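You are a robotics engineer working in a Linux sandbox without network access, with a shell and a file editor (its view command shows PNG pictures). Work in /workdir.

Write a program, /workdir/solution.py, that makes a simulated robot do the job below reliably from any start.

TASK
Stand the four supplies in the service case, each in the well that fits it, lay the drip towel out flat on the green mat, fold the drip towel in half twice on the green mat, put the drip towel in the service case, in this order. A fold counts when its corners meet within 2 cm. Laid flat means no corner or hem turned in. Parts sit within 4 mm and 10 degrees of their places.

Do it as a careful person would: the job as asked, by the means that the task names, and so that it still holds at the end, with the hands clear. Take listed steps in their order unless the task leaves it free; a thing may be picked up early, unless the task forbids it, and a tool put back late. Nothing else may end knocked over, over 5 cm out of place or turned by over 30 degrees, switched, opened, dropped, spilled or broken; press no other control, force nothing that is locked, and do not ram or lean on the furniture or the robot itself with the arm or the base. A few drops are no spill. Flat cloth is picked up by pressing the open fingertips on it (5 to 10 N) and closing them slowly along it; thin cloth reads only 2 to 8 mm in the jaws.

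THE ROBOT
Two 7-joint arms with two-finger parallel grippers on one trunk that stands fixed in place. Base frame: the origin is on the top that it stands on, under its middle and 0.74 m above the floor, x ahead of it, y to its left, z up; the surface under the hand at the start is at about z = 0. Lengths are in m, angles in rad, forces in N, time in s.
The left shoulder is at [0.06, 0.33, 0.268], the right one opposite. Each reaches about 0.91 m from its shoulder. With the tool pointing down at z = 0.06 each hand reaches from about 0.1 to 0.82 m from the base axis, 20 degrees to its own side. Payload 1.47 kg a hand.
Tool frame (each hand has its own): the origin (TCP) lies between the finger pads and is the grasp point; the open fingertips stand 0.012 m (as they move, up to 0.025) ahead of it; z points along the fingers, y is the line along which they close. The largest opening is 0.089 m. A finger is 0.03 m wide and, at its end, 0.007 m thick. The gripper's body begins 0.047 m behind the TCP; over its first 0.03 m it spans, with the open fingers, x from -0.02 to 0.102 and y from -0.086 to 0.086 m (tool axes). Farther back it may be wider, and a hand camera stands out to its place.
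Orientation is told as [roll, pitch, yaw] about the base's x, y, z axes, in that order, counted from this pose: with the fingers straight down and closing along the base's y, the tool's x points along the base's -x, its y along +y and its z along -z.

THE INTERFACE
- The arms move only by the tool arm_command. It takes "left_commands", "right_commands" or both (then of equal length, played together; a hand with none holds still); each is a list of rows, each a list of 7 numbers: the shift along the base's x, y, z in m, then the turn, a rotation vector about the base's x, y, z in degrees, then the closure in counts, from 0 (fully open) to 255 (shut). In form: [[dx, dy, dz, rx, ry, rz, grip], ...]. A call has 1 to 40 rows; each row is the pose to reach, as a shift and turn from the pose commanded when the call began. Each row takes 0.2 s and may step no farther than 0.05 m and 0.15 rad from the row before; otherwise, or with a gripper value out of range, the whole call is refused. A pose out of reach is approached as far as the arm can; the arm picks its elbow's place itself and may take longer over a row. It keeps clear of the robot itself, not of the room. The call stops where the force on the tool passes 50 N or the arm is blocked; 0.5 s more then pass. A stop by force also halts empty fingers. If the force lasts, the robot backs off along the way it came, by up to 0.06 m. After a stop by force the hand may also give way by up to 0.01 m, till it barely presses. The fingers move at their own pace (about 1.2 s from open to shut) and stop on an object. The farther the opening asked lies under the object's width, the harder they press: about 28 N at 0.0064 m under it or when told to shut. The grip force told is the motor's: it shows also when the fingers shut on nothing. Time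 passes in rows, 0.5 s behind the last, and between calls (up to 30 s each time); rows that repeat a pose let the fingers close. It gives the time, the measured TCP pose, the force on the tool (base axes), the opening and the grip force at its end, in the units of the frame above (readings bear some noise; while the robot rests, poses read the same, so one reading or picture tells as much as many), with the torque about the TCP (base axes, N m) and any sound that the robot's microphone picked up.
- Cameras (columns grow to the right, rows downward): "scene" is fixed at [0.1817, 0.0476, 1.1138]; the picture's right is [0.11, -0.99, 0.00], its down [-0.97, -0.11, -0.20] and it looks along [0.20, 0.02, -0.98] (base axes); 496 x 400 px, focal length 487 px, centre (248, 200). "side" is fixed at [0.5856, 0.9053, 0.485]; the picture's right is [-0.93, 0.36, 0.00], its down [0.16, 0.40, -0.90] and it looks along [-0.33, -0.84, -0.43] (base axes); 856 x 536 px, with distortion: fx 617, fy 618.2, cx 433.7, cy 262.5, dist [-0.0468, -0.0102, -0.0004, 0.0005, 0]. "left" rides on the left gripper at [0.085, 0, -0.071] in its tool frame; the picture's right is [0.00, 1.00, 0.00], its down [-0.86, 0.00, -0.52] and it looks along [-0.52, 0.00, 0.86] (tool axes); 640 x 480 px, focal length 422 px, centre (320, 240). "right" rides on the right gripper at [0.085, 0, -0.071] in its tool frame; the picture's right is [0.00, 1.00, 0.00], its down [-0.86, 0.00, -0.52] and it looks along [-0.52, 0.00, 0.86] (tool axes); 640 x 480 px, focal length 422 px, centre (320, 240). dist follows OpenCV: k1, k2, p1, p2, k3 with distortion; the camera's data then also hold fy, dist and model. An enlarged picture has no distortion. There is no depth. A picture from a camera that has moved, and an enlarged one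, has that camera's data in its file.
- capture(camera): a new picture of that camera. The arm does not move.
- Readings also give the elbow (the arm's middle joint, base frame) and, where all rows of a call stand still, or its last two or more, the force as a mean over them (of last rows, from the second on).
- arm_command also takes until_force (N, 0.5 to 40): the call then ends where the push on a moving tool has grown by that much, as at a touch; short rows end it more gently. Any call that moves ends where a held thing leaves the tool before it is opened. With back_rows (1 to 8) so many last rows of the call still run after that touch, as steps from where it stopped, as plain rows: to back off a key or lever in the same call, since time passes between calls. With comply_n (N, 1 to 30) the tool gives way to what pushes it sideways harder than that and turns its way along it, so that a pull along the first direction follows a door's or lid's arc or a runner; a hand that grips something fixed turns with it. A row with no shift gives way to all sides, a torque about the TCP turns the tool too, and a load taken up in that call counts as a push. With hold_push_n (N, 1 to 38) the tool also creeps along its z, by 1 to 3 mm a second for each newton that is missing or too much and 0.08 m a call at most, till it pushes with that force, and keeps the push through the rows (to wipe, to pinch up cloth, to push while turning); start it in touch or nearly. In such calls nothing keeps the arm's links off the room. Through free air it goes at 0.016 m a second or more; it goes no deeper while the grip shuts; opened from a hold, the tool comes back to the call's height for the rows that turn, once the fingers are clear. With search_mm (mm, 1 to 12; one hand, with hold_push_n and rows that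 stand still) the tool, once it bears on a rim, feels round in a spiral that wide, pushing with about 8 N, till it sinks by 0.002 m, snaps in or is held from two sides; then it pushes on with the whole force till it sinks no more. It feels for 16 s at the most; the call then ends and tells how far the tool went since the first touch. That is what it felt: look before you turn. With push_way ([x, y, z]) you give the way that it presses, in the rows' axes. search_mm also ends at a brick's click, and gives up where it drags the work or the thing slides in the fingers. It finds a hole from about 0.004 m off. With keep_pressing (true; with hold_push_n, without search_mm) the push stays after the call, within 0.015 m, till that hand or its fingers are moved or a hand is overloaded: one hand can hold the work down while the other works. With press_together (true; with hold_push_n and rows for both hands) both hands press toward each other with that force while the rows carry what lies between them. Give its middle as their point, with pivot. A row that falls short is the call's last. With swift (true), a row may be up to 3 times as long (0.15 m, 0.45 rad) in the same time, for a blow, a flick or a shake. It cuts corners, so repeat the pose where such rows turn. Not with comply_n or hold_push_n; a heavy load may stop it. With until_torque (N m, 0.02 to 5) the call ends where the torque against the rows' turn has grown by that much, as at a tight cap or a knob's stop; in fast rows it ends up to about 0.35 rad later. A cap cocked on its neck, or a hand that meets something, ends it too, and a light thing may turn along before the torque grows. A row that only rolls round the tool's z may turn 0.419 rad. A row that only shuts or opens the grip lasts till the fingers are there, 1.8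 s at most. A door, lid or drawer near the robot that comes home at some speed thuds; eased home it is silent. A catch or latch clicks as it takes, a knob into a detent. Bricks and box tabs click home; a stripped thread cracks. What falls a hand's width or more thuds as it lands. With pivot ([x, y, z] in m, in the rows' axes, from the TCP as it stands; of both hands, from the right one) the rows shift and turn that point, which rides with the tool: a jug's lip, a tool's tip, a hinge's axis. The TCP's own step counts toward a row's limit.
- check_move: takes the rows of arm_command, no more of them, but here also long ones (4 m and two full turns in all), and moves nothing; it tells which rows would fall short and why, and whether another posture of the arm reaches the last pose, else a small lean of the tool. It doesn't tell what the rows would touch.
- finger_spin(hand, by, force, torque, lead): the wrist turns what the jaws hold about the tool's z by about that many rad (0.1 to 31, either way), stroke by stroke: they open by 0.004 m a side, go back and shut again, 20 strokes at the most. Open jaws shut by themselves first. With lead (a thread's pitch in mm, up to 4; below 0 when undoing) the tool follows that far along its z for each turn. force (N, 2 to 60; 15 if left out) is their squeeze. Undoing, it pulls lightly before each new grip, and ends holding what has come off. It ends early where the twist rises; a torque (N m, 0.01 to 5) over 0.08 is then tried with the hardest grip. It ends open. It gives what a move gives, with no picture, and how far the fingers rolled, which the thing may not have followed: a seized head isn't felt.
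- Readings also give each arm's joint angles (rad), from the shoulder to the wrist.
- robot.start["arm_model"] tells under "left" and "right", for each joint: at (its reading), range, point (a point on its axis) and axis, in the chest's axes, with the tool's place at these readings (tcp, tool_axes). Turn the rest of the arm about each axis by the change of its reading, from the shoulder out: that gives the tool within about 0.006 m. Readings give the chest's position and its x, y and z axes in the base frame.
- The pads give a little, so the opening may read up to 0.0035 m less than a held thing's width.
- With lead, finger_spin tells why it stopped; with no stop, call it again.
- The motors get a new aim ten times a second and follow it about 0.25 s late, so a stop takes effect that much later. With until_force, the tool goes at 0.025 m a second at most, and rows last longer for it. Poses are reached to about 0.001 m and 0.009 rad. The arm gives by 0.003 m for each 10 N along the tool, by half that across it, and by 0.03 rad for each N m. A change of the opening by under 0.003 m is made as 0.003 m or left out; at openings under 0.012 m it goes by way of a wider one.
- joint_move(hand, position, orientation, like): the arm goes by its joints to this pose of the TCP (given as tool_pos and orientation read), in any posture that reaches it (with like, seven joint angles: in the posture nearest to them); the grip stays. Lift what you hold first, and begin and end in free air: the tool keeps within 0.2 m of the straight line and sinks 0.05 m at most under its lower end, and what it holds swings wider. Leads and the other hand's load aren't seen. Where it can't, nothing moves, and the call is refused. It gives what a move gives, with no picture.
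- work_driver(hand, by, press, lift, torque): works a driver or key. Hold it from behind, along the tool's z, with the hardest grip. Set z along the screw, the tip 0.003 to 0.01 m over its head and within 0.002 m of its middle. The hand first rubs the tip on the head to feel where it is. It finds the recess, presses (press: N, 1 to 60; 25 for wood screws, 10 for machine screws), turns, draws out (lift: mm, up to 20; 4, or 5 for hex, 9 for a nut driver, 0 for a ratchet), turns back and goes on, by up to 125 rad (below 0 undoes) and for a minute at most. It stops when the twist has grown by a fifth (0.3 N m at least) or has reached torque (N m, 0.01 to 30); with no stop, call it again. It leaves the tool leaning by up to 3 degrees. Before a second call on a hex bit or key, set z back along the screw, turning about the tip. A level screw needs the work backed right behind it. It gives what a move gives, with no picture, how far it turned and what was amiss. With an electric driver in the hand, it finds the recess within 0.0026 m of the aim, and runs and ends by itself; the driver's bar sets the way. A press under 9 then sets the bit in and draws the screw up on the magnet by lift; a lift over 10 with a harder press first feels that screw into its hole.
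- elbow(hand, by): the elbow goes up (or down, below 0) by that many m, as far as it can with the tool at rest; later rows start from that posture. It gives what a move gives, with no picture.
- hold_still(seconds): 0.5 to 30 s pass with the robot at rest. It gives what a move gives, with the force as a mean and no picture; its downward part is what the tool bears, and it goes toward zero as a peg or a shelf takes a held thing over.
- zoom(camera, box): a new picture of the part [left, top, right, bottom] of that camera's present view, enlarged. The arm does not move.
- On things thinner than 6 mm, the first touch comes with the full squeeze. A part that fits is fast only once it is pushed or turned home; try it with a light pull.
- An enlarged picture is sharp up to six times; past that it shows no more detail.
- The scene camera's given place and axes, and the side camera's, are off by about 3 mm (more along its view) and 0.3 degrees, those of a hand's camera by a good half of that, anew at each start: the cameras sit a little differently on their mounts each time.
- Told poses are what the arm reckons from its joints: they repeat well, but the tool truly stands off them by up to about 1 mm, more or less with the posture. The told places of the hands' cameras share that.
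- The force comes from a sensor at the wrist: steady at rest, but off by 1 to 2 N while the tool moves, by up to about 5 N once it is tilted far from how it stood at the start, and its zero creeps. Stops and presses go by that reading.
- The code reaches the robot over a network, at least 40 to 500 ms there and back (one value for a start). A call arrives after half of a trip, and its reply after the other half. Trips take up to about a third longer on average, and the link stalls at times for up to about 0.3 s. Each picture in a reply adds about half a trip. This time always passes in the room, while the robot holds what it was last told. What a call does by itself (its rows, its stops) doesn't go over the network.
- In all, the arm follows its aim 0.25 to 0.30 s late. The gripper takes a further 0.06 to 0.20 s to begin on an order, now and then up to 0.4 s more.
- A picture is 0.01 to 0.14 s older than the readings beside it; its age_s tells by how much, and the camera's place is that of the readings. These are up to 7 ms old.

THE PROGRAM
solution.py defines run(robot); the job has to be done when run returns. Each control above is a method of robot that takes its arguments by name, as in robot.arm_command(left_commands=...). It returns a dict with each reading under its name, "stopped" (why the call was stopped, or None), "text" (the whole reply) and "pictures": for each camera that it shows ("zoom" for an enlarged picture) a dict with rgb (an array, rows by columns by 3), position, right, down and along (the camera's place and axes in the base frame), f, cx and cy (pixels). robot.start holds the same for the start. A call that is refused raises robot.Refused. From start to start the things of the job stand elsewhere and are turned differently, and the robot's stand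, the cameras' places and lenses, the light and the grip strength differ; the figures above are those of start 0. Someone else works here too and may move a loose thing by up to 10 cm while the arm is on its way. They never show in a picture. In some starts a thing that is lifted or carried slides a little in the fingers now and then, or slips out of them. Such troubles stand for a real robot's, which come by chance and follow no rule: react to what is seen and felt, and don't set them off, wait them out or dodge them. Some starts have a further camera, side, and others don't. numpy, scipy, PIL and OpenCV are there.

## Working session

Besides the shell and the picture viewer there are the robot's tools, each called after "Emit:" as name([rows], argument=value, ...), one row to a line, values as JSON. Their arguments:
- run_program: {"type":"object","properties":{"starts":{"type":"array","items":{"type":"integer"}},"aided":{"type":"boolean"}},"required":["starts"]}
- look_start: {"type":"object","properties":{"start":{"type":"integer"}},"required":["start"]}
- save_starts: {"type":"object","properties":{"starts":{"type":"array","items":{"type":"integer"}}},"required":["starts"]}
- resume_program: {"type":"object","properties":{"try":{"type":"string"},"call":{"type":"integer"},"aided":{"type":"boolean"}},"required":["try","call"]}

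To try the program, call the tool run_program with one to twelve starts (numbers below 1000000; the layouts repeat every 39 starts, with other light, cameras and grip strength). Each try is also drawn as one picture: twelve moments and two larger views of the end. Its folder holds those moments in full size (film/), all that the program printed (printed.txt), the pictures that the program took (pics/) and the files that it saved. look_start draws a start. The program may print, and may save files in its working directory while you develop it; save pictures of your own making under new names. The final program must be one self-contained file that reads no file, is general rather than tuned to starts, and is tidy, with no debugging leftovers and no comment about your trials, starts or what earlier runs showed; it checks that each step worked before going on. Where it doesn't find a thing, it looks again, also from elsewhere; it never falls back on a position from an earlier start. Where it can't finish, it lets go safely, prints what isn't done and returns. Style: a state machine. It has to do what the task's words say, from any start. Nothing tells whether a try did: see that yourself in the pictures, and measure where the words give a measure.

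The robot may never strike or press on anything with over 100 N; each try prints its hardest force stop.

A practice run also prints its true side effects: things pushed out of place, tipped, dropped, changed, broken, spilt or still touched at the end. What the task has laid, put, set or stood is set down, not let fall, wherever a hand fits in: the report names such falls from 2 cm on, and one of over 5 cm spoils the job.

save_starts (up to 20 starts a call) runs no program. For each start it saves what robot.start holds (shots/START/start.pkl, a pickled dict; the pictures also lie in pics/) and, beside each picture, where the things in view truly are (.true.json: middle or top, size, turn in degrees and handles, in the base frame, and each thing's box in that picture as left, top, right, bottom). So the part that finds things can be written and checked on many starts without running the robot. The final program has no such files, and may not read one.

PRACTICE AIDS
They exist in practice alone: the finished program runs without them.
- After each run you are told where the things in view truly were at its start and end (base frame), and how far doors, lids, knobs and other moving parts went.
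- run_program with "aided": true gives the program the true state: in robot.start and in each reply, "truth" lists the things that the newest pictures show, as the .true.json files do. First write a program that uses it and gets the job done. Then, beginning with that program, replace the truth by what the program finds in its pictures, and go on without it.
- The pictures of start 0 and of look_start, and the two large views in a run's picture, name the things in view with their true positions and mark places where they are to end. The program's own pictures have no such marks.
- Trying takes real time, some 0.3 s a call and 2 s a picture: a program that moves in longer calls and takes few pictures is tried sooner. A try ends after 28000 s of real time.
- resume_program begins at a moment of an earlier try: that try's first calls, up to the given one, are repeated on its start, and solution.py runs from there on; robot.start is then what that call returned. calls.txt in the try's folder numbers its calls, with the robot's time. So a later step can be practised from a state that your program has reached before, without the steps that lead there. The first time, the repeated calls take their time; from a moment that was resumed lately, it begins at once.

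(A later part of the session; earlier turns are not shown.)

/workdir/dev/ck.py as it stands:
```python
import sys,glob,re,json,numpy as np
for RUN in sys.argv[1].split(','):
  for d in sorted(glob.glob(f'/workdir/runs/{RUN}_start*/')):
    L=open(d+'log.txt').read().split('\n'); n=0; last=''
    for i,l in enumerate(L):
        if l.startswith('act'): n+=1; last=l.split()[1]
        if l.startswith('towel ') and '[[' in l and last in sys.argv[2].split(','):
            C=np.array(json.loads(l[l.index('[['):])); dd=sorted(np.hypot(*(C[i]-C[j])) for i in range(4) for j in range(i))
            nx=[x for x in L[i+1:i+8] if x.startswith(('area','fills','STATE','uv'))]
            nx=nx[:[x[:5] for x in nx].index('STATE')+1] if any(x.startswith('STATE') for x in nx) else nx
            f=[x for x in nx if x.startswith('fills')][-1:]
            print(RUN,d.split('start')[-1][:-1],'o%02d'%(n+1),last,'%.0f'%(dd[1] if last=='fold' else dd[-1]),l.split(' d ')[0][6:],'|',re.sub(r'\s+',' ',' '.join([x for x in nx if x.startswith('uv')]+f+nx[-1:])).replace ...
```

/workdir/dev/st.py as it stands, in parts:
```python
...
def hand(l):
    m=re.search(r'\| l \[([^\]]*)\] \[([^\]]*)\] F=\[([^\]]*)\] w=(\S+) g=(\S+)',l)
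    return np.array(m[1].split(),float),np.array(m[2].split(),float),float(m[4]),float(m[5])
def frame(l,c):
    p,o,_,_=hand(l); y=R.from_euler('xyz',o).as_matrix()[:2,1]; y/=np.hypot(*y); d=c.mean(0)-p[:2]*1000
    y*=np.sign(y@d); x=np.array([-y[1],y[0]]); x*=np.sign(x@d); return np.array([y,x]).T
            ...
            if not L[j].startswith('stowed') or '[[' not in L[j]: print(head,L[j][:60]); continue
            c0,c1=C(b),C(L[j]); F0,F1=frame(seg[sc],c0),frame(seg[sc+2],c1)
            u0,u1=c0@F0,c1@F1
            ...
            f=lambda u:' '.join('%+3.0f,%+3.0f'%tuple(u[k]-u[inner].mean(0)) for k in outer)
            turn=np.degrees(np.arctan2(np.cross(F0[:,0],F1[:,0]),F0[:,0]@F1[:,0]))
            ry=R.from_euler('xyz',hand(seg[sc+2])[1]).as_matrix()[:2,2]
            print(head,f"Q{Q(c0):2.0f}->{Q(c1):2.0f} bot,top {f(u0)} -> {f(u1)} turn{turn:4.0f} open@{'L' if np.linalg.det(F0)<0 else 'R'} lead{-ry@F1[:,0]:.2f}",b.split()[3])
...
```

Emit:
run_program(starts=[790955,898339,282234,179784,828803,349946,446570,804766,947609,689817,747335,663555], aided=true)

```text
start 790955: the program ran to its end; ended at 1197 s after 500 calls; force stops 0; side effects: none; picture: runs/043_start790955/film.png
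truly, at the start (base frame, m): service case middle [0.317, 0.314, 0.015], turned -115.0 degrees; inhibitor bottle middle [0.551, 0.398, 0.04], turned 90.0 degrees; dye dropper middle [0.55, 0.45, 0.036], turned 90.0 degrees; test strip tub middle [0.551, 0.285, 0.032], turned 90.0 degrees; power bridge middle [0.551, 0.342, 0.024], turned 140.0 degrees; drip towel middle [0.42, -0.264, 0.022], its own corners [[0.466, -0.321, 0.001], [0.45, -0.213, 0.001], [0.408, -0.166, 0.001], [0.313, -0.337, 0.019]], 24% lying open; green mat top [0.37, 0.015, 0.0], turned -90.0 degrees; service case top [0.339, 0.304, 0.004], turned -115.0 degrees; brown supply tray middle [0.551, 0.37, 0.005], turned 90.0 degrees; fan nut middle [0.404, 0.52, 0.012], turned -90.0 degrees; fan nut middle [0.446, 0.52, 0.012], turned -90.0 degrees; fan nut middle [0.362, 0.52, 0.012], turned -90.0 degrees; fan nut middle [0.488, 0.52, 0.012], turned -90.0 degrees; fan hub middle [0.298, 0.52, 0.014], turned 90.0 degrees; radiator fan middle [0.345, 0.635, 0.013], turned 94.0 degrees; finger guard middle [0.51, 0.645, 0.008], turned 95.0 degrees
truly, at the end (base frame, m): service case middle [0.317, 0.314, 0.015], turned -115.0 degrees; inhibitor bottle middle [0.258, 0.423, 0.04], turned 95.0 degrees; dye dropper middle [0.239, 0.385, 0.036], turned 126.0 degrees; test strip tub middle [0.221, 0.348, 0.032], turned 155.0 degrees; power bridge middle [0.2, 0.298, 0.024], turned 65.0 degrees; drip towel middle [0.341, 0.306, 0.008], its own corners [[0.245, 0.276, 0.016], [0.247, 0.256, 0.013], [0.243, 0.26, 0.006], [0.245, 0.265, 0.005]], 27% lying open; green mat top [0.37, 0.015, 0.0], turned -90.0 degrees; service case top [0.339, 0.304, 0.004], turned -115.0 degrees; fan nut middle [0.404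, 0.52, 0.012], turned -90.0 degrees; fan nut middle [0.362, 0.52, 0.012], turned -90.0 degrees; brown supply tray middle [0.551, 0.37, 0.005], turned 90.0 degrees; fan nut middle [0.446, 0.52, 0.012], turned -90.0 degrees; fan hub middle [0.298, 0.52, 0.014], turned 90.0 degrees; fan nut middle [0.488, 0.52, 0.012], turned -90.0 degrees
Not done: lay the towel flat; fold it once; fold it again; put it in the case. Last setback: the towel is not in the fingers.

start 898339: the program ran to its end; ended at 1002 s after 428 calls; force stops 1, the hardest at 50 N; side effects: none; picture: runs/043_start898339/film.png
truly, at the start (base frame, m): service case middle [0.306, 0.233, 0.015], turned -42.0 degrees; inhibitor bottle middle [0.517, 0.286, 0.04], turned 92.0 degrees; dye dropper middle [0.515, 0.338, 0.036], turned 92.0 degrees; test strip tub middle [0.522, 0.173, 0.032], turned 92.0 degrees; power bridge middle [0.52, 0.23, 0.024], turned 142.0 degrees; drip towel middle [0.485, -0.406, 0.02], its own corners [[0.554, -0.45, 0.001], [0.522, -0.35, 0.001], [0.476, -0.312, 0.001], [0.343, -0.461, 0.001]], 24% lying open; green mat top [0.37, -0.085, 0.0], turned -90.0 degrees; service case top [0.322, 0.251, 0.004], turned -42.0 degrees; brown supply tray middle [0.518, 0.258, 0.005], turned 92.0 degrees; fan nut middle [0.362, 0.42, 0.012], turned -90.0 degrees; fan nut middle [0.404, 0.42, 0.012], turned -90.0 degrees; fan hub middle [0.298, 0.42, 0.014], turned 90.0 degrees; fan nut middle [0.446, 0.42, 0.012], turned -90.0 degrees
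truly, at the end (base frame, m): service case middle [0.306, 0.233, 0.015], turned -42.0 degrees; inhibitor bottle middle [0.185, 0.206, 0.04], turned 80.0 degrees; dye dropper middle [0.216, 0.179, 0.036], turned 109.0 degrees; test strip tub middle [0.247, 0.151, 0.032], turned 48.0 degrees; power bridge middle [0.287, 0.115, 0.024], turned 138.0 degrees; drip towel middle [0.451, -0.014, 0.005], its own corners [[0.489, 0.081, 0.001], [0.506, 0.075, 0.005], [0.53, 0.063, 0.001], [0.503, 0.072, 0.001]], 28% lying open; green mat top [0.37, -0.085, 0.0], turned -90.0 degrees; service case top [0.322, 0.251, 0.004], turned -42.0 degrees; brown supply tray middle [0.518, 0.258, 0.005], turned 92.0 degrees
Not done: lay the towel flat; fold it once; fold it again; put it in the case. Last setback: the towel is not in the fingers.

start 282234: the program ran to its end; ended at 1106 s after 475 calls; force stops 0; side effects: none; picture: runs/043_start282234/film.png
truly, at the start (base frame, m): service case middle [0.39, 0.356, 0.015], turned 177.0 degrees; inhibitor bottle middle [0.577, 0.363, 0.04], turned 90.0 degrees; dye dropper middle [0.577, 0.415, 0.036], turned 90.0 degrees; test strip tub middle [0.576, 0.25, 0.032], turned 90.0 degrees; power bridge middle [0.576, 0.307, 0.024], turned 140.0 degrees; drip towel middle [0.397, -0.322, 0.018], its own corners [[0.465, -0.345, 0.001], [0.418, -0.247, 0.001], [0.349, -0.234, 0.001], [0.291, -0.44, 0.001]], 28% lying open; green mat top [0.37, 0.015, 0.0], turned -90.0 degrees; service case top [0.389, 0.331, 0.004], turned 177.0 degrees; fan nut middle [0.362, 0.52, 0.012], turned -90.0 degrees; fan nut middle [0.404, 0.52, 0.012], turned -90.0 degrees; fan hub middle [0.298, 0.52, 0.014], turned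 90.0 degrees; brown supply tray middle [0.576, 0.335, 0.005], turned 90.0 degrees; fan nut middle [0.446, 0.52, 0.012], turned -90.0 degrees; fan nut middle [0.488, 0.52, 0.012], turned -90.0 degrees
truly, at the end (base frame, m): service case middle [0.389, 0.356, 0.015], turned 176.0 degrees; inhibitor bottle middle [0.468, 0.451, 0.04], turned 86.0 degrees; dye dropper middle [0.425, 0.453, 0.036], turned 86.0 degrees; test strip tub middle [0.384, 0.457, 0.032], turned 84.0 degrees; power bridge middle [0.331, 0.459, 0.024], turned 177.0 degrees; drip towel middle [0.387, 0.335, 0.008], its own corners [[0.451, 0.248, 0.008], [0.451, 0.252, 0.006], [0.455, 0.253, 0.005], [0.459, 0.272, 0.009]], 26% lying open; green mat top [0.37, 0.015, 0.0], turned -90.0 degrees; service case top [0.387, 0.331, 0.004], turned 176.0 degrees; fan nut middle [0.404, 0.52, 0.012], turned -90.0 degrees; fan nut middle [0.362, 0.52, 0.012], turned -90.0 degrees; fan nut middle [0.446, 0.52, 0.012], turned -90.0 degrees; fan nut middle [0.488, 0.52, 0.012], turned -90.0 degrees; fan hub middle [0.298, 0.52, 0.014], turned 90.0 degrees; brown supply tray middle [0.576, 0.335, 0.005], turned 90.0 degrees
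Not done: lay the towel flat; fold it once; fold it again; put it in the case. Last setback: no attempt was good enough.

start 179784: the program ran to its end; ended at 891 s after 384 calls; force stops 0; side effects: none; picture: runs/043_start179784/film.png
truly, at the start (base frame, m): service case middle [0.285, 0.353, 0.015], turned 167.0 degrees; inhibitor bottle middle [0.518, 0.399, 0.04], turned 87.0 degrees; dye dropper middle [0.521, 0.451, 0.036], turned 87.0 degrees; test strip tub middle [0.512, 0.286, 0.032], turned 87.0 degrees; power bridge middle [0.515, 0.343, 0.024], turned 137.0 degrees; drip towel middle [0.405, -0.246, 0.021], its own corners [[0.475, -0.264, 0.001], [0.436, -0.166, 0.001], [0.379, -0.161, 0.003], [0.292, -0.346, 0.001]], 26% lying open; green mat top [0.37, 0.065, 0.0], turned -90.0 degrees; service case top [0.28, 0.329, 0.004], turned 167.0 degrees; brown supply tray middle [0.516, 0.371, 0.005], turned 87.0 degrees; fan nut middle [0.362, 0.57, 0.012], turned -90.0 degrees; fan nut middle [0.404, 0.57, 0.012], turned -90.0 degrees; fan nut middle [0.446, 0.57, 0.012], turned -90.0 degrees; fan hub middle [0.298, 0.57, 0.014], turned 90.0 degrees; fan nut middle [0.488, 0.57, 0.012], turned -90.0 degrees
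truly, at the end (base frame, m): service case middle [0.284, 0.353, 0.015], turned 168.0 degrees; inhibitor bottle middle [0.378, 0.436, 0.04], turned 74.0 degrees; dye dropper middle [0.335, 0.444, 0.036], turned 74.0 degrees; test strip tub middle [0.295, 0.453, 0.032], turned 77.0 degrees; power bridge middle [0.243, 0.466, 0.024], turned 167.0 degrees; drip towel middle [0.296, 0.048, 0.005], its own corners [[0.19, 0.202, 0.001], [0.361, 0.174, 0.007], [0.489, -0.056, 0.001], [0.179, -0.091, 0.012]], 65% lying open; green mat top [0.37, 0.065, 0.0], turned -90.0 degrees; service case top [0.279, 0.329, 0.004], turned 168.0 degrees; brown supply tray middle [0.516, 0.371, 0.005], turned 87.0 degrees
Not done: lay the towel flat; fold it once; fold it again; put it in the case. Last setback: no attempt was good enough.

start 828803: the program ran to its end; ended at 1094 s after 420 calls; force stops 1, the hardest at 51 N; side effects: none; picture: runs/043_start828803/film.png
truly, at the start (base frame, m): service case middle [0.342, 0.387, 0.015], turned -90.0 degrees; inhibitor bottle middle [0.569, 0.367, 0.04], turned 92.0 degrees; dye dropper middle [0.567, 0.419, 0.036], turned 92.0 degrees; test strip tub middle [0.574, 0.254, 0.032], turned 92.0 degrees; power bridge middle [0.571, 0.311, 0.024], turned 142.0 degrees; drip towel middle [0.426, -0.281, 0.018], its own corners [[0.495, -0.3, 0.001], [0.44, -0.202, 0.001], [0.384, -0.187, 0.001], [0.312, -0.374, 0.001]], 26% lying open; green mat top [0.37, 0.015, 0.0], turned -90.0 degrees; service case top [0.367, 0.387, 0.004], turned -90.0 degrees; brown supply tray middle [0.57, 0.339, 0.005], turned 92.0 degrees; fan nut middle [0.404, 0.52, 0.012], turned -90.0 degrees; fan nut middle [0.362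, 0.52, 0.012], turned -90.0 degrees; fan nut middle [0.446, 0.52, 0.012], turned -90.0 degrees; fan nut middle [0.488, 0.52, 0.012], turned -90.0 degrees; fan hub middle [0.298, 0.52, 0.014], turned 90.0 degrees
truly, at the end (base frame, m): service case middle [0.383, 0.389, 0.015], turned -89.0 degrees; inhibitor bottle middle [0.282, 0.461, 0.04], turned 123.0 degrees; dye dropper middle [0.282, 0.418, 0.036], turned 62.0 degrees; test strip tub middle [0.283, 0.376, 0.032], turned -179.0 degrees; power bridge middle [0.284, 0.323, 0.024], turned 91.0 degrees; drip towel middle [0.405, 0.391, 0.007], its own corners [[0.332, 0.316, 0.005], [0.334, 0.322, 0.011], [0.34, 0.305, 0.006], [0.339, 0.307, 0.005]], 26% lying open; green mat top [0.37, 0.015, 0.0], turned -90.0 degrees; service case top [0.408, 0.389, 0.004], turned -89.0 degrees; fan nut middle [0.404, 0.52, 0.012], turned -90.0 degrees; fan nut middle [0.362, 0.52, 0.012], turned -90.0 degrees; fan nut middle [0.446, 0.52, 0.012], turned -90.0 degrees; fan nut middle [0.488, 0.52, 0.012], turned -90.0 degrees; radiator fan middle [0.345, 0.635, 0.013], turned 94.0 degrees; fan hub middle [0.298, 0.52, 0.014], turned 90.0 degrees; finger guard middle [0.51, 0.645, 0.008], turned 95.0 degrees
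Not done: lay the towel flat; fold it once; fold it again; put it in the case. Last setback: a hand met something on its way to the towel.

start 349946: the program ran to its end; ended at 946 s after 408 calls; force stops 0; side effects: none; picture: runs/043_start349946/film.png
truly, at the start (base frame, m): service case middle [0.326, 0.441, 0.015], turned -90.0 degrees; inhibitor bottle middle [0.504, 0.402, 0.04], turned 90.0 degrees; dye dropper middle [0.504, 0.454, 0.036], turned 90.0 degrees; test strip tub middle [0.505, 0.289, 0.032], turned 90.0 degrees; power bridge middle [0.504, 0.346, 0.024], turned 140.0 degrees; drip towel middle [0.362, -0.238, 0.019], its own corners [[0.434, -0.277, 0.001], [0.391, -0.165, 0.001], [0.361, -0.156, 0.001], [0.215, -0.31, 0.001]], 30% lying open; green mat top [0.32, 0.065, 0.0], turned -90.0 degrees; service case top [0.35, 0.441, 0.004], turned -90.0 degrees; brown supply tray middle [0.504, 0.374, 0.005], turned 90.0 degrees; fan nut middle [0.396, 0.57, 0.012], turned -90.0 degrees; fan nut middle [0.438, 0.57, 0.012], turned -90.0 degrees; fan nut middle [0.354, 0.57, 0.012], turned -90.0 degrees; fan nut middle [0.312, 0.57, 0.012], turned -90.0 degrees; fan hub middle [0.248, 0.57, 0.014], turned 90.0 degrees
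truly, at the end (base frame, m): service case middle [0.326, 0.441, 0.015], turned -90.0 degrees; inhibitor bottle middle [0.226, 0.513, 0.04], turned 91.0 degrees; dye dropper middle [0.226, 0.47, 0.036], turned 120.0 degrees; test strip tub middle [0.226, 0.429, 0.032], turned -179.0 degrees; power bridge middle [0.226, 0.376, 0.024], turned 91.0 degrees; drip towel middle [0.271, 0.012, 0.01], its own corners [[0.391, -0.077, 0.001], [0.342, -0.069, 0.031], [0.22, 0.102, 0.001], [0.338, 0.13, 0.001]], 36% lying open; green mat top [0.32, 0.065, 0.0], turned -90.0 degrees; service case top [0.351, 0.441, 0.004], turned -90.0 degrees; brown supply tray middle [0.504, 0.374, 0.005], turned 90.0 degrees
Not done: lay the towel flat; fold it once; fold it again; put it in the case. Last setback: no attempt was good enough.

start 446570: the program ran to its end; ended at 1022 s after 441 calls; force stops 0; side effects: none; picture: runs/043_start446570/film.png
truly, at the start (base frame, m): service case middle [0.305, 0.39, 0.015], turned 90.0 degrees; inhibitor bottle middle [0.515, 0.445, 0.04], turned 94.0 degrees; dye dropper middle [0.511, 0.496, 0.036], turned 94.0 degrees; test strip tub middle [0.523, 0.332, 0.032], turned 94.0 degrees; power bridge middle [0.519, 0.389, 0.024], turned 144.0 degrees; drip towel middle [0.386, -0.212, 0.02], its own corners [[0.445, -0.252, 0.001], [0.422, -0.15, 0.001], [0.391, -0.121, 0.001], [0.248, -0.287, 0.001]], 28% lying open; green mat top [0.32, 0.065, 0.0], turned -90.0 degrees; service case top [0.281, 0.39, 0.004], turned 90.0 degrees; brown supply tray middle [0.517, 0.417, 0.005], turned 94.0 degrees; fan nut middle [0.438, 0.57, 0.012], turned -90.0 degrees; fan nut middle [0.396, 0.57, 0.012], turned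 -90.0 degrees; fan nut middle [0.354, 0.57, 0.012], turned -90.0 degrees; fan nut middle [0.312, 0.57, 0.012], turned -90.0 degrees; fan hub middle [0.248, 0.57, 0.014], turned 90.0 degrees; finger guard middle [0.46, 0.695, 0.008], turned 95.0 degrees
truly, at the end (base frame, m): service case middle [0.306, 0.39, 0.015], turned 90.0 degrees; inhibitor bottle middle [0.407, 0.317, 0.04], turned 94.0 degrees; dye dropper middle [0.407, 0.359, 0.036], turned 94.0 degrees; test strip tub middle [0.407, 0.4, 0.032], turned 89.0 degrees; power bridge middle [0.407, 0.455, 0.024], turned 90.0 degrees; drip towel middle [0.411, 0.085, 0.005], its own corners [[0.5, 0.023, 0.001], [0.469, 0.002, 0.003], [0.465, -0.005, 0.001], [0.471, 0.009, 0.01]], 27% lying open; green mat top [0.32, 0.065, 0.0], turned -90.0 degrees; service case top [0.281, 0.39, 0.004], turned 90.0 degrees
Not done: lay the towel flat; fold it once; fold it again; put it in the case. Last setback: no attempt was good enough.

start 804766: the program ran to its end; ended at 966 s after 431 calls; force stops 0; side effects: none; picture: runs/043_start804766/film.png
truly, at the start (base frame, m): service case middle [0.297, 0.148, 0.015], turned 117.0 degrees; inhibitor bottle middle [0.552, 0.167, 0.04], turned 99.0 degrees; dye dropper middle [0.545, 0.218, 0.036], turned 99.0 degrees; test strip tub middle [0.569, 0.055, 0.032], turned 99.0 degrees; power bridge middle [0.561, 0.112, 0.024], turned 149.0 degrees; drip towel middle [0.468, -0.461, 0.019], its own corners [[0.523, -0.518, 0.003], [0.503, -0.407, 0.001], [0.443, -0.357, 0.003], [0.333, -0.539, 0.001]], 28% lying open; green mat top [0.37, -0.185, 0.0], turned -90.0 degrees; service case top [0.275, 0.137, 0.004], turned 117.0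 degrees; brown supply tray middle [0.557, 0.139, 0.005], turned 99.0 degrees; fan nut middle [0.362, 0.32, 0.012], turned -90.0 degrees; fan nut middle [0.404, 0.32, 0.012], turned -90.0 degrees; fan nut middle [0.446, 0.32, 0.012], turned -90.0 degrees; fan hub middle [0.298, 0.32, 0.014], turned 90.0 degrees; fan nut middle [0.488, 0.32, 0.012], turned -90.0 degrees; radiator fan middle [0.345, 0.435, 0.013], turned 94.0 degrees
truly, at the end (base frame, m): service case middle [0.297, 0.148, 0.015], turned 117.0 degrees; inhibitor bottle middle [0.421, 0.128, 0.04], turned 95.0 degrees; dye dropper middle [0.401, 0.167, 0.036], turned 95.0 degrees; test strip tub middle [0.382, 0.204, 0.032], turned 116.0 degrees; power bridge middle [0.359, 0.25, 0.024], turned 117.0 degrees; drip towel middle [0.448, -0.266, 0.005], its own corners [[0.474, -0.363, 0.003], [0.492, -0.355, 0.005], [0.517, -0.352, 0.005], [0.507, -0.352, 0.005]], 28% lying open; green mat top [0.37, -0.185, 0.0], turned -90.0 degrees; service case top [0.275, 0.137, 0.004], turned 117.0 degrees
Not done: lay the towel flat; fold it once; fold it again; put it in the case. Last setback: the fingers did not catch all layers cleanly.

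start 947609: the program ran to its end; ended at 1046 s after 469 calls; force stops 0; side effects: none; picture: runs/043_start947609/film.png
truly, at the start (base frame, m): service case middle [0.266, 0.156, 0.015], turned 101.0 degrees; inhibitor bottle middle [0.507, 0.196, 0.04], turned 90.0 degrees; dye dropper middle [0.507, 0.248, 0.036], turned 90.0 degrees; test strip tub middle [0.507, 0.083, 0.032], turned 90.0 degrees; power bridge middle [0.507, 0.14, 0.024], turned 140.0 degrees; drip towel middle [0.431, -0.493, 0.019], its own corners [[0.49, -0.537, 0.001], [0.455, -0.427, 0.001], [0.402, -0.398, 0.001], [0.347, -0.609, 0.002]], 27% lying open; green mat top [0.37, -0.185, 0.0], turned -90.0 degrees; service case top [0.242, 0.151, 0.004], turned 101.0 degrees; brown supply tray middle [0.507, 0.168, 0.005], turned 90.0 degrees; fan nut middle [0.404, 0.32, 0.012], turned -90.0 degrees; fan nut middle [0.362, 0.32, 0.012], turned -90.0 degrees; fan nut middle [0.446, 0.32, 0.012], turned -90.0 degrees; fan hub middle [0.298, 0.32, 0.014], turned 90.0 degrees; fan nut middle [0.488, 0.32, 0.012], turned -90.0 degrees
truly, at the end (base frame, m): service case middle [0.235, 0.15, 0.015], turned 100.0 degrees; inhibitor bottle middle [0.347, 0.095, 0.04], turned 100.0 degrees; dye dropper middle [0.339, 0.138, 0.036], turned 101.0 degrees; test strip tub middle [0.332, 0.179, 0.032], turned 104.0 degrees; power bridge middle [0.322, 0.23, 0.024], turned 100.0 degrees; drip towel middle [0.461, -0.193, 0.005], its own corners [[0.526, -0.274, 0.005], [0.512, -0.279, 0.001], [0.531, -0.276, 0.001], [0.53, -0.273, 0.003]], 26% lying open; green mat top [0.37, -0.185, 0.0], turned -90.0 degrees; service case top [0.211, 0.145, 0.004], turned 100.0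 degrees; brown supply tray middle [0.507, 0.168, 0.005], turned 90.0 degrees
Not done: lay the towel flat; fold it once; fold it again; put it in the case. Last setback: the service case is not in view.

start 689817: the program ran to its end; ended at 996 s after 415 calls; force stops 0; side effects: none; picture: runs/043_start689817/film.png
truly, at the start (base frame, m): service case middle [0.309, 0.315, 0.015], turned 140.0 degrees; inhibitor bottle middle [0.549, 0.369, 0.04], turned 79.0 degrees; dye dropper middle [0.558, 0.42, 0.036], turned 79.0 degrees; test strip tub middle [0.528, 0.258, 0.032], turned 79.0 degrees; power bridge middle [0.538, 0.314, 0.024], turned 129.0 degrees; drip towel middle [0.404, -0.268, 0.02], its own corners [[0.466, -0.295, 0.001], [0.425, -0.191, 0.001], [0.36, -0.182, 0.001], [0.304, -0.391, 0.001]], 27% lying open; green mat top [0.37, 0.015, 0.0], turned -90.0 degrees; service case top [0.293, 0.296, 0.004], turned 140.0 degrees; brown supply tray middle [0.543, 0.341, 0.005], turned 79.0 degrees; fan nut middle [0.446, 0.52, 0.012], turned -90.0 degrees; fan nut middle [0.488, 0.52, 0.012], turned -90.0 degrees; fan nut middle [0.404, 0.52, 0.012], turned -90.0 degrees; fan nut middle [0.362, 0.52, 0.012], turned -90.0 degrees; fan hub middle [0.298, 0.52, 0.014], turned 90.0 degrees; finger guard middle [0.51, 0.645, 0.008], turned 95.0 degrees; radiator fan middle [0.345, 0.635, 0.013], turned 94.0 degrees
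truly, at the end (base frame, m): service case middle [0.308, 0.318, 0.015], turned 139.0 degrees; inhibitor bottle middle [0.429, 0.347, 0.04], turned 69.0 degrees; dye dropper middle [0.395, 0.374, 0.036], turned 100.0 degrees; test strip tub middle [0.366, 0.401, 0.032], turned 49.0 degrees; power bridge middle [0.326, 0.436, 0.024], turned 139.0 degrees; drip towel middle [0.318, -0.003, 0.003], its own corners [[0.448, 0.173, 0.003], [0.151, 0.115, 0.024], [0.182, -0.172, 0.007], [0.493, -0.131, 0.001]], 95% lying open; green mat top [0.37, 0.015, 0.0], turned -90.0 degrees; service case top [0.292, 0.299, 0.004], turned 139.0 degrees; brown supply tray middle [0.543, 0.341, 0.005], turned 79.0 degrees
Not done: lay the towel flat; fold it once; fold it again; put it in the case. Last setback: the right arm cannot go there.

start 747335: the program ran to its end; ended at 1069 s after 465 calls; force stops 1, the hardest at 50 N; side effects: none; picture: runs/043_start747335/film.png
truly, at the start (base frame, m): service case middle [0.305, 0.227, 0.015], turned 133.0 degrees; inhibitor bottle middle [0.534, 0.261, 0.04], turned 88.0 degrees; dye dropper middle [0.536, 0.313, 0.036], turned 88.0 degrees; test strip tub middle [0.53, 0.149, 0.032], turned 88.0 degrees; power bridge middle [0.532, 0.205, 0.024], turned 138.0 degrees; drip towel middle [0.435, -0.405, 0.02], its own corners [[0.496, -0.429, 0.001], [0.452, -0.32, 0.001], [0.409, -0.314, 0.001], [0.347, -0.517, 0.002]], 25% lying open; green mat top [0.37, -0.085, 0.0], turned -90.0 degrees; service case top [0.287, 0.21, 0.004], turned 133.0 degrees; brown supply tray middle [0.533, 0.233, 0.005], turned 88.0 degrees; fan nut middle [0.446, 0.42, 0.012], turned -90.0 degrees; fan nut middle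 [0.404, 0.42, 0.012], turned -90.0 degrees; fan nut middle [0.488, 0.42, 0.012], turned -90.0 degrees; fan nut middle [0.362, 0.42, 0.012], turned -90.0 degrees; fan hub middle [0.298, 0.42, 0.014], turned 90.0 degrees; radiator fan middle [0.345, 0.535, 0.013], turned 94.0 degrees
truly, at the end (base frame, m): service case middle [0.306, 0.222, 0.015], turned 133.0 degrees; inhibitor bottle middle [0.43, 0.238, 0.04], turned 92.0 degrees; dye dropper middle [0.401, 0.268, 0.036], turned 102.0 degrees; test strip tub middle [0.372, 0.299, 0.032], turned 134.0 degrees; power bridge middle [0.334, 0.339, 0.031], turned 133.0 degrees; drip towel middle [0.351, -0.117, 0.007], its own corners [[0.414, 0.019, 0.01], [0.396, -0.25, 0.003], [0.395, -0.257, 0.001], [0.414, 0.018, 0.001]], 39% lying open; green mat top [0.37, -0.085, 0.0], turned -90.0 degrees; service case top [0.288, 0.205, 0.004], turned 133.0 degrees; brown supply tray middle [0.533, 0.233, 0.005], turned 88.0 degrees
Not done: lay the towel flat; fold it once; fold it again; put it in the case. Last setback: the towel is not in the fingers.

start 663555: the program ran to its end; ended at 997 s after 434 calls; force stops 0; side effects: none; picture: runs/043_start663555/film.png
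truly, at the start (base frame, m): service case middle [0.326, 0.342, 0.015], turned -89.0 degrees; inhibitor bottle middle [0.512, 0.348, 0.04], turned 88.0 degrees; dye dropper middle [0.514, 0.4, 0.036], turned 88.0 degrees; test strip tub middle [0.508, 0.235, 0.032], turned 88.0 degrees; power bridge middle [0.51, 0.292, 0.024], turned 138.0 degrees; drip towel middle [0.465, -0.325, 0.021], its own corners [[0.532, -0.344, 0.001], [0.476, -0.245, 0.001], [0.432, -0.243, 0.001], [0.369, -0.433, 0.002]], 27% lying open; green mat top [0.37, -0.035, 0.0], turned -90.0 degrees; service case top [0.351, 0.342, 0.004], turned -89.0 degrees; brown supply tray middle [0.511, 0.32, 0.005], turned 88.0 degrees; fan nut middle [0.404, 0.47, 0.012], turned -90.0 degrees; fan nut middle [0.446, 0.47, 0.012], turned -90.0 degrees; fan nut middle [0.362, 0.47, 0.012], turned -90.0 degrees; fan nut middle [0.488, 0.47, 0.012], turned -90.0 degrees; fan hub middle [0.298, 0.47, 0.014], turned 90.0 degrees
truly, at the end (base frame, m): service case middle [0.326, 0.342, 0.015], turned -89.0 degrees; inhibitor bottle middle [0.225, 0.413, 0.04], turned 118.0 degrees; dye dropper middle [0.226, 0.371, 0.036], turned 90.0 degrees; test strip tub middle [0.225, 0.329, 0.032], turned 92.0 degrees; power bridge middle [0.226, 0.276, 0.024], turned 91.0 degrees; drip towel middle [0.318, -0.008, 0.002], its own corners [[0.486, 0.14, 0.001], [0.462, -0.169, 0.008], [0.153, -0.157, 0.01], [0.178, 0.154, 0.015]], 98% lying open; green mat top [0.37, -0.035, 0.0], turned -90.0 degrees; service case top [0.351, 0.342, 0.004], turned -89.0 degrees
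Not done: lay the towel flat; fold it once; fold it again; put it in the case. Last setback: the towel is not in the fingers.
```

```bash
cd /workdir; python3 dev/sum2.py 043 | cut -c1-900; python3 dev/st.py 043 2>&1 | grep -v -E 'Deprec|turn=np'; grep -h -E 'lies in|verdict' runs/043*/log.txt | paste - - | cut -c1-150
```

```text
== 179784 ('890', '2317') !STAND: stopped in row 2 (left hand): it sank a srch Q231 draw Q271 draw S195 [1.34 Tf -73 5.7] spread !FLATTEN: stopped in row 17 (left hand): the held Q307 [2.59 Ff 70 7.6] spread Q258 draw S169 draw Q275 draw S229 [0.74 Tf -96 2.5] spread 0.99 fold S5 fold2 w41 w48 Q17 stow !STOW: stopped in row 13 (left hand): the held w48 Q12 Q12 draw Q190 draw S153 [3.76 Tf 79 4.3] spread S182 [1.36 Tf -58 3.3] spread 0.65
== 282234 ('1105', '3165') srch Q231 draw Q243 [1.97 Ff -52 1.6] spread S198 [0.36 Tf -48 2.8] spread 0.85 [0.35 Tf -89 5.3] spread 0.97 [-0.12 Tf 6 4.4] spread 0.9 [0.25 Tf 4 2.2] spread 0.97 fold S7 fold2 w36 w43 Q12 stow w43 Q9 Q9 draw Q197 [3.62 Ff -74 3.3] spread Q307 [1.9 Ff -23 1.7] spread S97 draw S218 [2.12 Tn 58 5.0] spread 0.94 [0.42 Tf -91 7.8] spread 0.96 [0.08 Tf 3 4.6] spread 0.98 fold S11 fold2 w43 w47 Q22 stow w36 Q25 Q25
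== 349946 ('946', '2306') !STAND: stopped in row 2 (left hand): it sank a srch Q228 draw S141 [3.36 Tn 59 3.0] spread 0.71 [0.49 Tf -67 5.0] spread 0.98 fold S4 fold2 w45 w45 Q13 stow !STOW: stopped in row 13 (left hand): the held w48 Q7 Q7 draw Q227 draw S170 [2.04 Tn 51 3.3] spread 0.96 [0.26 Tf -92 4.5] spread 0.98 fold S2 fold2 w35 w45 Q13 stow w40 Q27 Q27 draw Q213 [3.97 Ff -3 7.2] spread S147 [2.61 Ff 19 1.4] spread Q248
== 446570 ('1022', '2792') !STAND: stopped in row 2 (left hand): it sank a srch Q221 draw S99 [2.6 Tf -52 4.6] spread 0.95 [0.44 Tf -5 5.7] spread 1.0 fold S5 fold2 w36 w47 Q12 stow w51 Q11 Q11 draw Q188 [3.66 Tf -100 2.0] spread S28 [0.83 Tf -20 5.1] spread S142 draw Q249 draw S116 [3.12 Ff -13 2.9] spread S142 draw S148 [2.25 Tf -95 9.6] spread 0.74 [0.53 Tf -95 1.7] spread 0.97 fold S7 fold2 w32 w40 Q45
== 663555 ('996', '2388') Q216 draw S235 [4.08 Ff -94 1.5] spread S115 [1.71 Ff 14 4.8] spread S119 [2.45 Tf -41 3.5] spread 0.99 fold S3 fold2 w43 w53 Q8 stow w36 Q24 Q24 draw Q73 draw Q230 draw Q273 [5.28 Fn 28 1.3] spread S97 draw Q264 [3.21 Ff 29 4.7] spread !FLATTEN: stopped in row 2 (left hand): the held  <the towel is not in the fingers> Q266 [3.41 Ff -74 1.4] spread 0.84 [0.09 Tf -9 2.5] spread 0.97 [0.01 Tf -3 2.0] spread 0.97 [0.33 Tf 89 4.9] spread 0.96 [0.07 Tf -9 4.3] spread 0.98
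== 689817 ('995', '2327') !STAND: stopped in row 2 (left hand): it sank a srch srch Q234 draw <the right arm cannot go there> Q234 draw S162 [0.86 Tf -54 5.3] spread 0.98 fold S4 fold2 w36 w45 Q9 stow w57 Q8 Q8 draw S107 [3.97 Tf -64 1000.0] draw S156 [2.31 Tn 78 8.1] spread 0.91 [0.68 Tf 4 4.9] spread 0.98 fold S9 fold2 w39 w48 Q10 stow w36 Q21 Q21 draw S108 [1.9 Ff -15 7.3] spread 0.76 [1.38 Tf 31 2.4] spread 0.95
== 747335 ('1068', '2935') !STAND: stopped in row 2 (left hand): it sank a srch !STAND: stopped in row 2 (left hand): it sank a srch Q223 draw S146 [4.12 Tf -57 1000.0] [4.22 Fn 55 5.6] spread 0.62 [1.3 Tf -46 5.3] spread <the left hand did not arrive> 0.85 [0.28 Tf 3 1.3] spread 0.89 [-0.1 Tf -7 1.1] spread 0.96 [0.26 Tf 81 1000.0] [0.42 Tf -9 1.2] spread 0.97 [-0.02 Tf -3 1.5] spread 0.97 fold S5 fold2 w39 w45 !FOLD_AGAIN: stopped in row 3 (left hand): the force Q11 stow w51 Q26 Q26 draw Q70 draw Q90 draw Q299 [1.35 Tf 75 4.8] spread S45 [1.62 Tf 1 2.1] spread 0.98 [-0.12 Tf 2 1.8] spread 0.97 fold S6 fold2 w36 w0 w0 w0 <the towel is not in the fingers> Q277
== 790955 ('1196', '3085') <the left arm cannot go there> <the left arm cannot go there> Q196 draw Q139 draw S124 [4.36 Ff -63 4.2] spread 0.65 draw 0.63 [0.32 Tf 81 4.5] spread 0.99 [0.29 Tn 7 5.9] spread 0.99 fold S7 fold2 w35 w45 Q44 draw Q62 draw S21 [1.43 Tn 69 5.6] spread <the left arm cannot go there> S21 [1.07 Tn 68 5.1] spread S19 [2.3 Tf 0 2.8] spread S54 draw S23 [0.66 Tf 75 4.5] spread 0.96 [-0.01 Tf -5 4.4] spread 0.97 fold S3 fold2 w0 <the towel is not in the fingers> S3 fold2 w0 <the towel is not in the fingers> S3 fold2 w35 w45 Q13 stow w48 Q20 Q20
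== 804766 ('965', '2377') Q215 draw Q179 [3.29 Ff -40 1000.0] [3.82 Ff -26 2.5] spread Q275 [3.16 Ff -23 1.2] spread 0.74 [0.57 Tn 74 4.1] spread 0.96 fold S6 fold2 w40 w40 Q19 stow !STOW: stopped in row 1 (left hand): the held  w7 <the fingers did not catch all layers cleanly> Q18 draw Q15 draw Q193 [4.02 Ff 47 1000.0] [4.19 Tf 9 1.5] spread S196 [1.86 Tf 1 1.3] spread S193 draw S175 [1.03 Tf 82 1000.0] [1.15 Tf 81 1000.0] [1.37 Tn -98 1000.0] [1.49 Tn -99 1000.0] [1.51 Tf 83 1000.0] [1.53 Tf 81 1000.0] [1.83 Tn -97 1000.0] [1.84 Ff 41 1.3] spread 0.72 [0.21 Tf 12 1.7] spread 0.98 fold S9 fold2 w36 w76 w50 Q25 stow w76 <the fingers did not catch all layers cleanly> Q26 stow w33 <the fingers did not catch all layers cleanly> Q44
== 828803 ('1093', '2308') !STAND: stopped in row 2 (left hand): it sank a srch Q214 draw 0.61 [0.53 Tf 53 5.9] spread 0.98 fold S9 fold2 w36 w40 Q21 stow w32 <the fingers did not catch all layers cleanly> Q25 draw S36 [3.55 Tn 72 2.6] spread <the towel is not in the fingers> S35 [3.46 Ff -87 1.3] spread 0.8 [0.75 Tf -83 5.5] spread 0.96 [0.36 Tf 4 4.0] spread 0.98 fold S1 fold2 w36 w52 Q16 stow w52 Q17 Q17 draw <the towel is not in the fingers> Q17 draw <the towel is not in the fingers> Q18 draw !FLATTEN: stopped in row 4 (left hand): the force <a hand met something on its way to the towel> Q18
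== 898339 ('1002', '2663') !STAND: stopped in row 2 (left hand): it sank a srch !STAND: stopped in row 2 (left hand): it sank a srch Q211 draw Q196 draw Q312 [4.64 Tn 76 5.3] spread Q249 draw S153 [2.58 Tf -63 7.1] spread 0.92 [0.42 Tf 9 1.3] spread 0.94 [-0.01 Tf -6 1.2] spread 0.99 fold S5 fold2 w40 w43 Q15 stow w50 Q17 Q17 draw S162 [1.96 Tf 11 2.2] spread 0.77 [0.8 Tf -78 1000.0] [0.87 Tf -78 1.4] spread 0.97 fold S5 fold2 w0 <the towel is not in the fingers> S5 fold2 w0 <the towel is not in the fingers> S5 fold2 w40 w129 w109 w43 !FOLD_AGAIN: stopped in row 16 (right hand): the for Q45
== 947609 ('1045', '2481') !STAND: stopped in row 2 (left hand): it sank a srch !STAND: stopped in row 2 (left hand): it sank a srch Q218 draw S154 draw S120 [3.1 Ff -18 5.1] spread 0.73 [0.39 Tf 17 2.0] spread 0.99 fold S9 fold2 w38 w45 Q14 stow w38 Q19 Q19 draw !FLATTEN: stopped in row 2 (right hand): the held <the towel is not in the fingers> Q19 draw Q215 [3.79 Ff -64 1.7] spread Q314 draw S168 [3.44 Tf 89 1000.0] [3.49 Ff -15 0.7] spread S95 [0.82 Tf -25 1.8] spread 0.87 [0.21 Tf 5 1.3] spread 0.97 fold S6 fold2 w38 w102 w45 Q19 <the service case is not in view> Q19 <the service case is not in view> Q19 <the service case is not in view> Q19
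043  179784 op38 w127/127/48 g 0 Q17->12 bot,top -13,+10  -9, +6 ->  +4,+11  +0, +6 turn 180 open@L lead-0.10 0.018
043  282234 op38 w119/115/43 g 0 Q12-> 9 bot,top  -8, +4 -10, +6 ->  -7, +4  -2, +2 turn   0 open@R lead0.10 0.017
043  282234 op41 w122/115/36 g 0 Q22->25 bot,top -10, +5 -18, +7 ->  +4, +3 +10,+21 turn   0 open@R lead0.11 0.02
043  349946 op38 w125/125/48 g 0 Q13-> 7 bot,top  -6, +4 -10, +8 ->  +3, +4  +4, +3 turn 179 open@L lead-0.11 0.017
043  349946 op41 w125/112/40 g 0 Q13->27 bot,top  -5, -4  -9, +9 ->  -2, +1 +15,+22 turn   1 open@R lead0.11 0.017
043  446570 op38 w127/127/51 g 0 Q12->11 bot,top  -8, +4  -2, +1 ->  +4, +8  -3, +2 turn   0 open@R lead0.10 0.014
043  663555 op38 w137/132/36 g 0 Q 8->24 bot,top  -5, -0  -5, +4 ->  +0, +0  +9,+22 turn   0 open@R lead0.10 0.019
043  689817 op38 w141/117/57 g 0 Q 9-> 8 bot,top  -6, +5  -7, +3 ->  +7, +1  +2, +2 turn 180 open@L lead-0.10 0.02
043  689817 op41 w132/129/36 g 1 Q10->21 bot,top  -5, +4  -7, +5 ->  +2, +4  -6,+19 turn   0 open@R lead0.10 0.023
043  747335 op38 w105/93/51 g 2 Q11->26 bot,top -10, +3  -4, +4 ->  +5, +4 +25, +3 turn-180 open@L lead-0.10 0.018
043  790955 op38 w131/120/48 g 0 Q13->20 bot,top -10, +2  -3, -1 ->  +0, +7  +1,+18 turn-180 open@L lead-0.09 0.018
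043  804766 op38 w145/132/7 g 0 SETBACK the fingers did not catch all layers cleanly
043  804766 op41 w149/135/76 g 3 SETBACK the fingers did not catch all layers cleanly
043  804766 op36 w135/129/33 g 2 SETBACK the fingers did not catch all layers cleanly
043  828803 op38 w144/132/32 g 1 SETBACK the fingers did not catch all layers cleanly
043  828803 op41 w140/124/52 g 3 Q16->17 bot,top -14, +8 -10, +8 ->  +8, +9  +3,+16 turn 180 open@L lead-0.10 0.027
043  898339 op38 w132/125/50 g 1 Q15->17 bot,top -12, +5  -8, +4 ->  -3,+11 -12,+10 turn  -0 open@R lead0.10 0.015
043  947609 op38 w134/128/38 g 0 Q14->19 bot,top -13, -1  -6, +2 ->  +3,+12  -7,+17 turn 180 open@R lead-0.10 0.013
lies in True -0.0020752995840040145 [0.163 0.17 ] 0.2722931235716771 1.7365143	verdict True
lies in True -0.008673469809006268 [0.17  0.143] 0.22902065181559733 2.1995578	verdict False
lies in True -0.008652222662475714 [0.166 0.169] 0.2670799853553138 10.53417	verdict False
lies in True -0.009675141951136002 [0.167 0.168] 0.27491829957589703 1.960862	verdict True
lies in True -0.009067464553934146 [0.176 0.169] 0.281085732401618 4.8032384	verdict False
lies in True -0.010813292873628505 [0.165 0.166] 0.2730091618471794 1.8854786	verdict True
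lies in True -0.01244036099272397 [0.17  0.168] 0.2706270440222061 5.28921	verdict False
lies in True -0.012348833705718515 [0.169 0.165] 0.275088562491174 2.1684308	verdict True
lies in True -7.863062910364038e-05 [0.166 0.168] 0.2712155097754232 14.335286	verdict False
lies in True 0.0010197440122689944 [0.175 0.17 ] 0.27961269656796817 15.138087	verdict False
lies in True -0.0073928602113093045 [0.167 0.17 ] 0.27115266458416704 3.432679	verdict True
lies in True -0.011962066001009047 [0.165 0.171] 0.2714603442606869 8.113116	verdict False
lies in True 0.005073243789986748 [0.167 0.171] 0.2732656926076387 5.083167	verdict False
lies in True -0.007088999225264944 [0.171 0.171] 0.2792657591579605 2.4352415	verdict True
```

```bash
cd /workdir; python3 - <<'E'
s=open('dev/st.py').read()
s=s.replace("frame(seg[sc+2],c1)","frame(seg[rel],c1)").replace("hand(seg[sc+2])[1]","hand(seg[rel])[1]")
s=s.replace("            c0,c1=","            rel=max(k for k,x in enumerate(seg) if hand(x)[2]<0.008); head+=' end%.0f'%(hand(seg[rel])[2]*1e4)\n            c0,c1=")
s=s.replace("np.cross(F0[:,0],F1[:,0])","np.linalg.det([F0[:,0],F1[:,0]])")
open('dev/st.py','w').write(s)
E
python3 dev/st.py 043 | grep -v SETB; grep -E 'SUPPLIES|lowered|searched' runs/043_start747335/log.txt | cut -c1-130; python3 dev/ck.py 043 fold2 | grep fills | awk '!s[$1$2$3]++' | sed -e 's/top.*| uv//' -e 's/\(\.[0-9][0-9][0-9][0-9]\)[0-9]*/\1/' | sort -k5,5n | cut -d' ' -f2,5,7- | cut -c1-150
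```

```text
043  179784 op38 w127/127/48 g 0 end43 Q17->12 bot,top -13,+10  -9, +6 -> -10, +5  -6, +1 turn -97 open@L lead-0.19 0.018
043  282234 op38 w119/115/43 g 0 end40 Q12-> 9 bot,top  -8, +4 -10, +6 ->  -8, +3  -3, +2 turn -13 open@R lead-0.14 0.017
043  282234 op41 w122/115/36 g 0 end32 Q22->25 bot,top -10, +5 -18, +7 ->  -3, +4 -22, +7 turn -97 open@R lead-0.34 0.02
043  349946 op38 w125/125/48 g 0 end48 Q13-> 7 bot,top  -6, +4 -10, +8 ->  -4, +2  -3, +3 turn -87 open@L lead0.00 0.017
043  349946 op41 w125/112/40 g 0 end32 Q13->27 bot,top  -5, -4  -9, +9 ->  -1, -2 -23,+13 turn -93 open@R lead0.00 0.017
043  446570 op38 w127/127/51 g 0 end47 Q12->11 bot,top  -8, +4  -2, +1 ->  -8, +3  -2, -3 turn -94 open@R lead0.00 0.014
043  663555 op38 w137/132/36 g 0 end36 Q 8->24 bot,top  -5, -0  -5, +4 ->  -0, +0 -22, +7 turn -93 open@R lead0.02 0.019
043  689817 op38 w141/117/57 g 0 end51 Q 9-> 8 bot,top  -6, +5  -7, +3 ->  -6, +4  -3, -1 turn -36 open@L lead0.00 0.02
043  689817 op41 w132/129/36 g 1 end36 Q10->21 bot,top  -5, +4  -7, +5 ->  -2, +4 -18, +8 turn -49 open@R lead-0.28 0.023
043  747335 op38 w105/93/51 g 2 end48 Q11->26 bot,top -10, +3  -4, +4 ->  -7, +1 -20,+16 turn -45 open@L lead-0.20 0.018
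043  790955 op38 w131/120/48 g 0 end45 Q13->20 bot,top -10, +2  -3, -1 ->  -6, +3 -17, +7 turn-108 open@L lead0.00 0.018
043  828803 op41 w140/124/52 g 3 end44 Q16->17 bot,top -14, +8 -10, +8 -> -10, +7 -16, +2 turn -84 open@L lead0.00 0.027
043  898339 op38 w132/125/50 g 1 end43 Q15->17 bot,top -12, +5  -8, +4 -> -11, +5 -15, -3 turn -52 open@R lead-0.31 0.015
043  947609 op38 w134/128/38 g 0 end35 Q14->19 bot,top -13, -1  -6, +2 -> -12, -2 -16, +9 turn -86 open@R lead-0.29 0.013
SUPPLIES bridge 240.1/4/0 tub 221.8/4/0 dropper 142.6/4/0 bottle 107.5/4/0 case [0.305, 0.227] 133.0
lowered 0.0153
searched [-0.003  0.001  0.002]
SUPPLIES bridge 2.2/4/18 tub 218.2/4/0 dropper 141.6/4/0 bottle 106.1/4/0 case [0.307, 0.224] 133.0
lowered 0.0157
searched [-0.001  0.    -0.   ]
SUPPLIES bridge 3.5/4/18 tub 0.7/4/0 dropper 142.2/4/0 bottle 106.9/4/0 case [0.306, 0.225] 133.0
lowered -0.0005
SUPPLIES bridge 3.5/4/18 tub 0.7/4/0 dropper 1.5/4/0 bottle 106.9/4/0 case [0.306, 0.225] 133.0
lowered 0.0005
SUPPLIES bridge 3.5/4/18 tub 0.7/4/0 dropper 1.5/4/0 bottle 0.5/4/0 case [0.306, 0.225] 133.0
SUPPLIES bridge 3.5/4/18 tub 0.7/4/0 dropper 1.5/4/0 bottle 0.5/4/0 case [0.306, 0.225] 133.0
SUPPLIES bridge 3.5/4/18 tub 0.7/4/0 dropper 1.5/4/0 bottle 0.5/4/0 case [0.306, 0.225] 133.0
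SUPPLIES bridge 3.5/4/18 tub 0.7/4/0 dropper 1.5/4/0 bottle 0.5/4/0 case [0.306, 0.225] 133.0
663555 8  [[74,76],[74,72],[79,73],[79,70]] fills [.004 .01 ] [.004 .009 .009 .008] .0089 STOW
689817 9  [[73,-82],[79,-76],[81,-77],[73,-80]] fills [.006 .009] [.003 .011 .005 .006] .0086 STOW
689817 10  [[79,77],[72,81],[74,80],[78,73]] fills [.005 .006] [.008 .004 .007 .008] .0052 STOW
747335 11  [[81,-84],[80,-78],[76,-85],[70,-83]] fills [.004 .01 ] [.003 .013 .008 .004] .0096 STOW
282234 12  [[71,81],[69,82],[81,78],[78,74]] fills [.006 .002] [.006 .009 .007 .005] .0069 STOW
446570 12  [[81,76],[76,78],[70,81],[76,78]] fills [.003 .003] [.006 .006 .006 .004] .0040 STOW
349946 13  [[76,-80],[81,-73],[83,-79],[73,-83]] fills [.004 .006] [.002 .011 .005 .005] .0079 STOW
349946 13  [[81,73],[81,75],[72,83],[76,70]] fills [.003 .012] [.01 .01 .011 .008] .0085 STOW
790955 13  [[75,-77],[80,-75],[76,-81],[68,-80]] fills [.001 .004] [.002 .008 .007 .006] .0055 STOW
947609 14  [[82,78],[80,77],[75,80],[68,77]] fills [.006 .002] [.005 .007 .009 .003] .0063 STOW
898339 15  [[68,78],[72,77],[82,71],[79,74]] fills [.007 .003] [.009 .007 .008 .01 ] .0071 STOW
828803 16  [[68,-83],[72,-84],[83,-76],[82,-75]] fills [.005 .008] [.003 .011 .007 .01 ] .0099 STOW
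179784 17  [[69,-81],[72,-76],[83,-73],[81,-68]] fills [.007 .001] [.009 .006 .008 .009] .0071 STOW
804766 19  [[83,-69],[69,-79],[70,-81],[82,-67]] fills [.009 .002] [.01 .007 .005 .011] .0085 STOW
947609 19  [[75,-79],[61,-85],[80,-80],[79,-77]] fills [.001 .008] [.003 .014 .006 .007] .0113 STOW
828803 21  [[85,-77],[65,-84],[71,-82],[82,-72]] fills [.009 .005] [.001 .009 .01 .008] .0074 STOW
282234 22  [[85,75],[80,75],[72,80],[64,82]] fills [.009 .004] [.008 .007 .009 .004] .0070 STOW
804766 25  [[71,-78],[59,-81],[83,-73],[74,-74]] fills [.006 .002] [.011 .006 .008 .009] .0077 STOW
790955 44  [[86,-64],[48,-86],[66,-84],[69,-79]] fills [.009 .01 ] [.002 .012 .022 .017] .0174 FLATTEN
446570 45  [[88,-59],[58,-80],[54,-87],[59,-73]] fills [.018 .013] [.006 .015 .02 .027] .0226 FLATTEN
898339 45  [[51,83],[67,73],[88,57],[63,71]] fills [.015 .002] [.022 .01 .009 .011] .0177 FLATTEN
747335 277  [[62,137],[56,-133],[55,-140],[62,136]] fills [.019 0.113] [.027 .031 .044 .032] .0352 FLATTEN
790955 316  [[73,158],[75,157],[76,-158],[75,-155]] fills [.001 .001] [.008 .008 .004 .005] .0078 FOLD_AGAIN
790955 317  [[75,159],[76,158],[78,-158],[78,-155]] fills [-0. .003] [.005 .005 .004 .005] .0049 FOLD_AGAIN
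898339 318  [[74,160],[75,-156],[75,-158],[74,155]] fills [.001 .002] [.007 .005 .005 .006] .0057 FOLD_AGAIN
898339 319  [[74,160],[75,-157],[75,-159],[74,155]] fills [.001 .005] [.007 .006 .006 .007] .0070 FOLD_AGAIN
```

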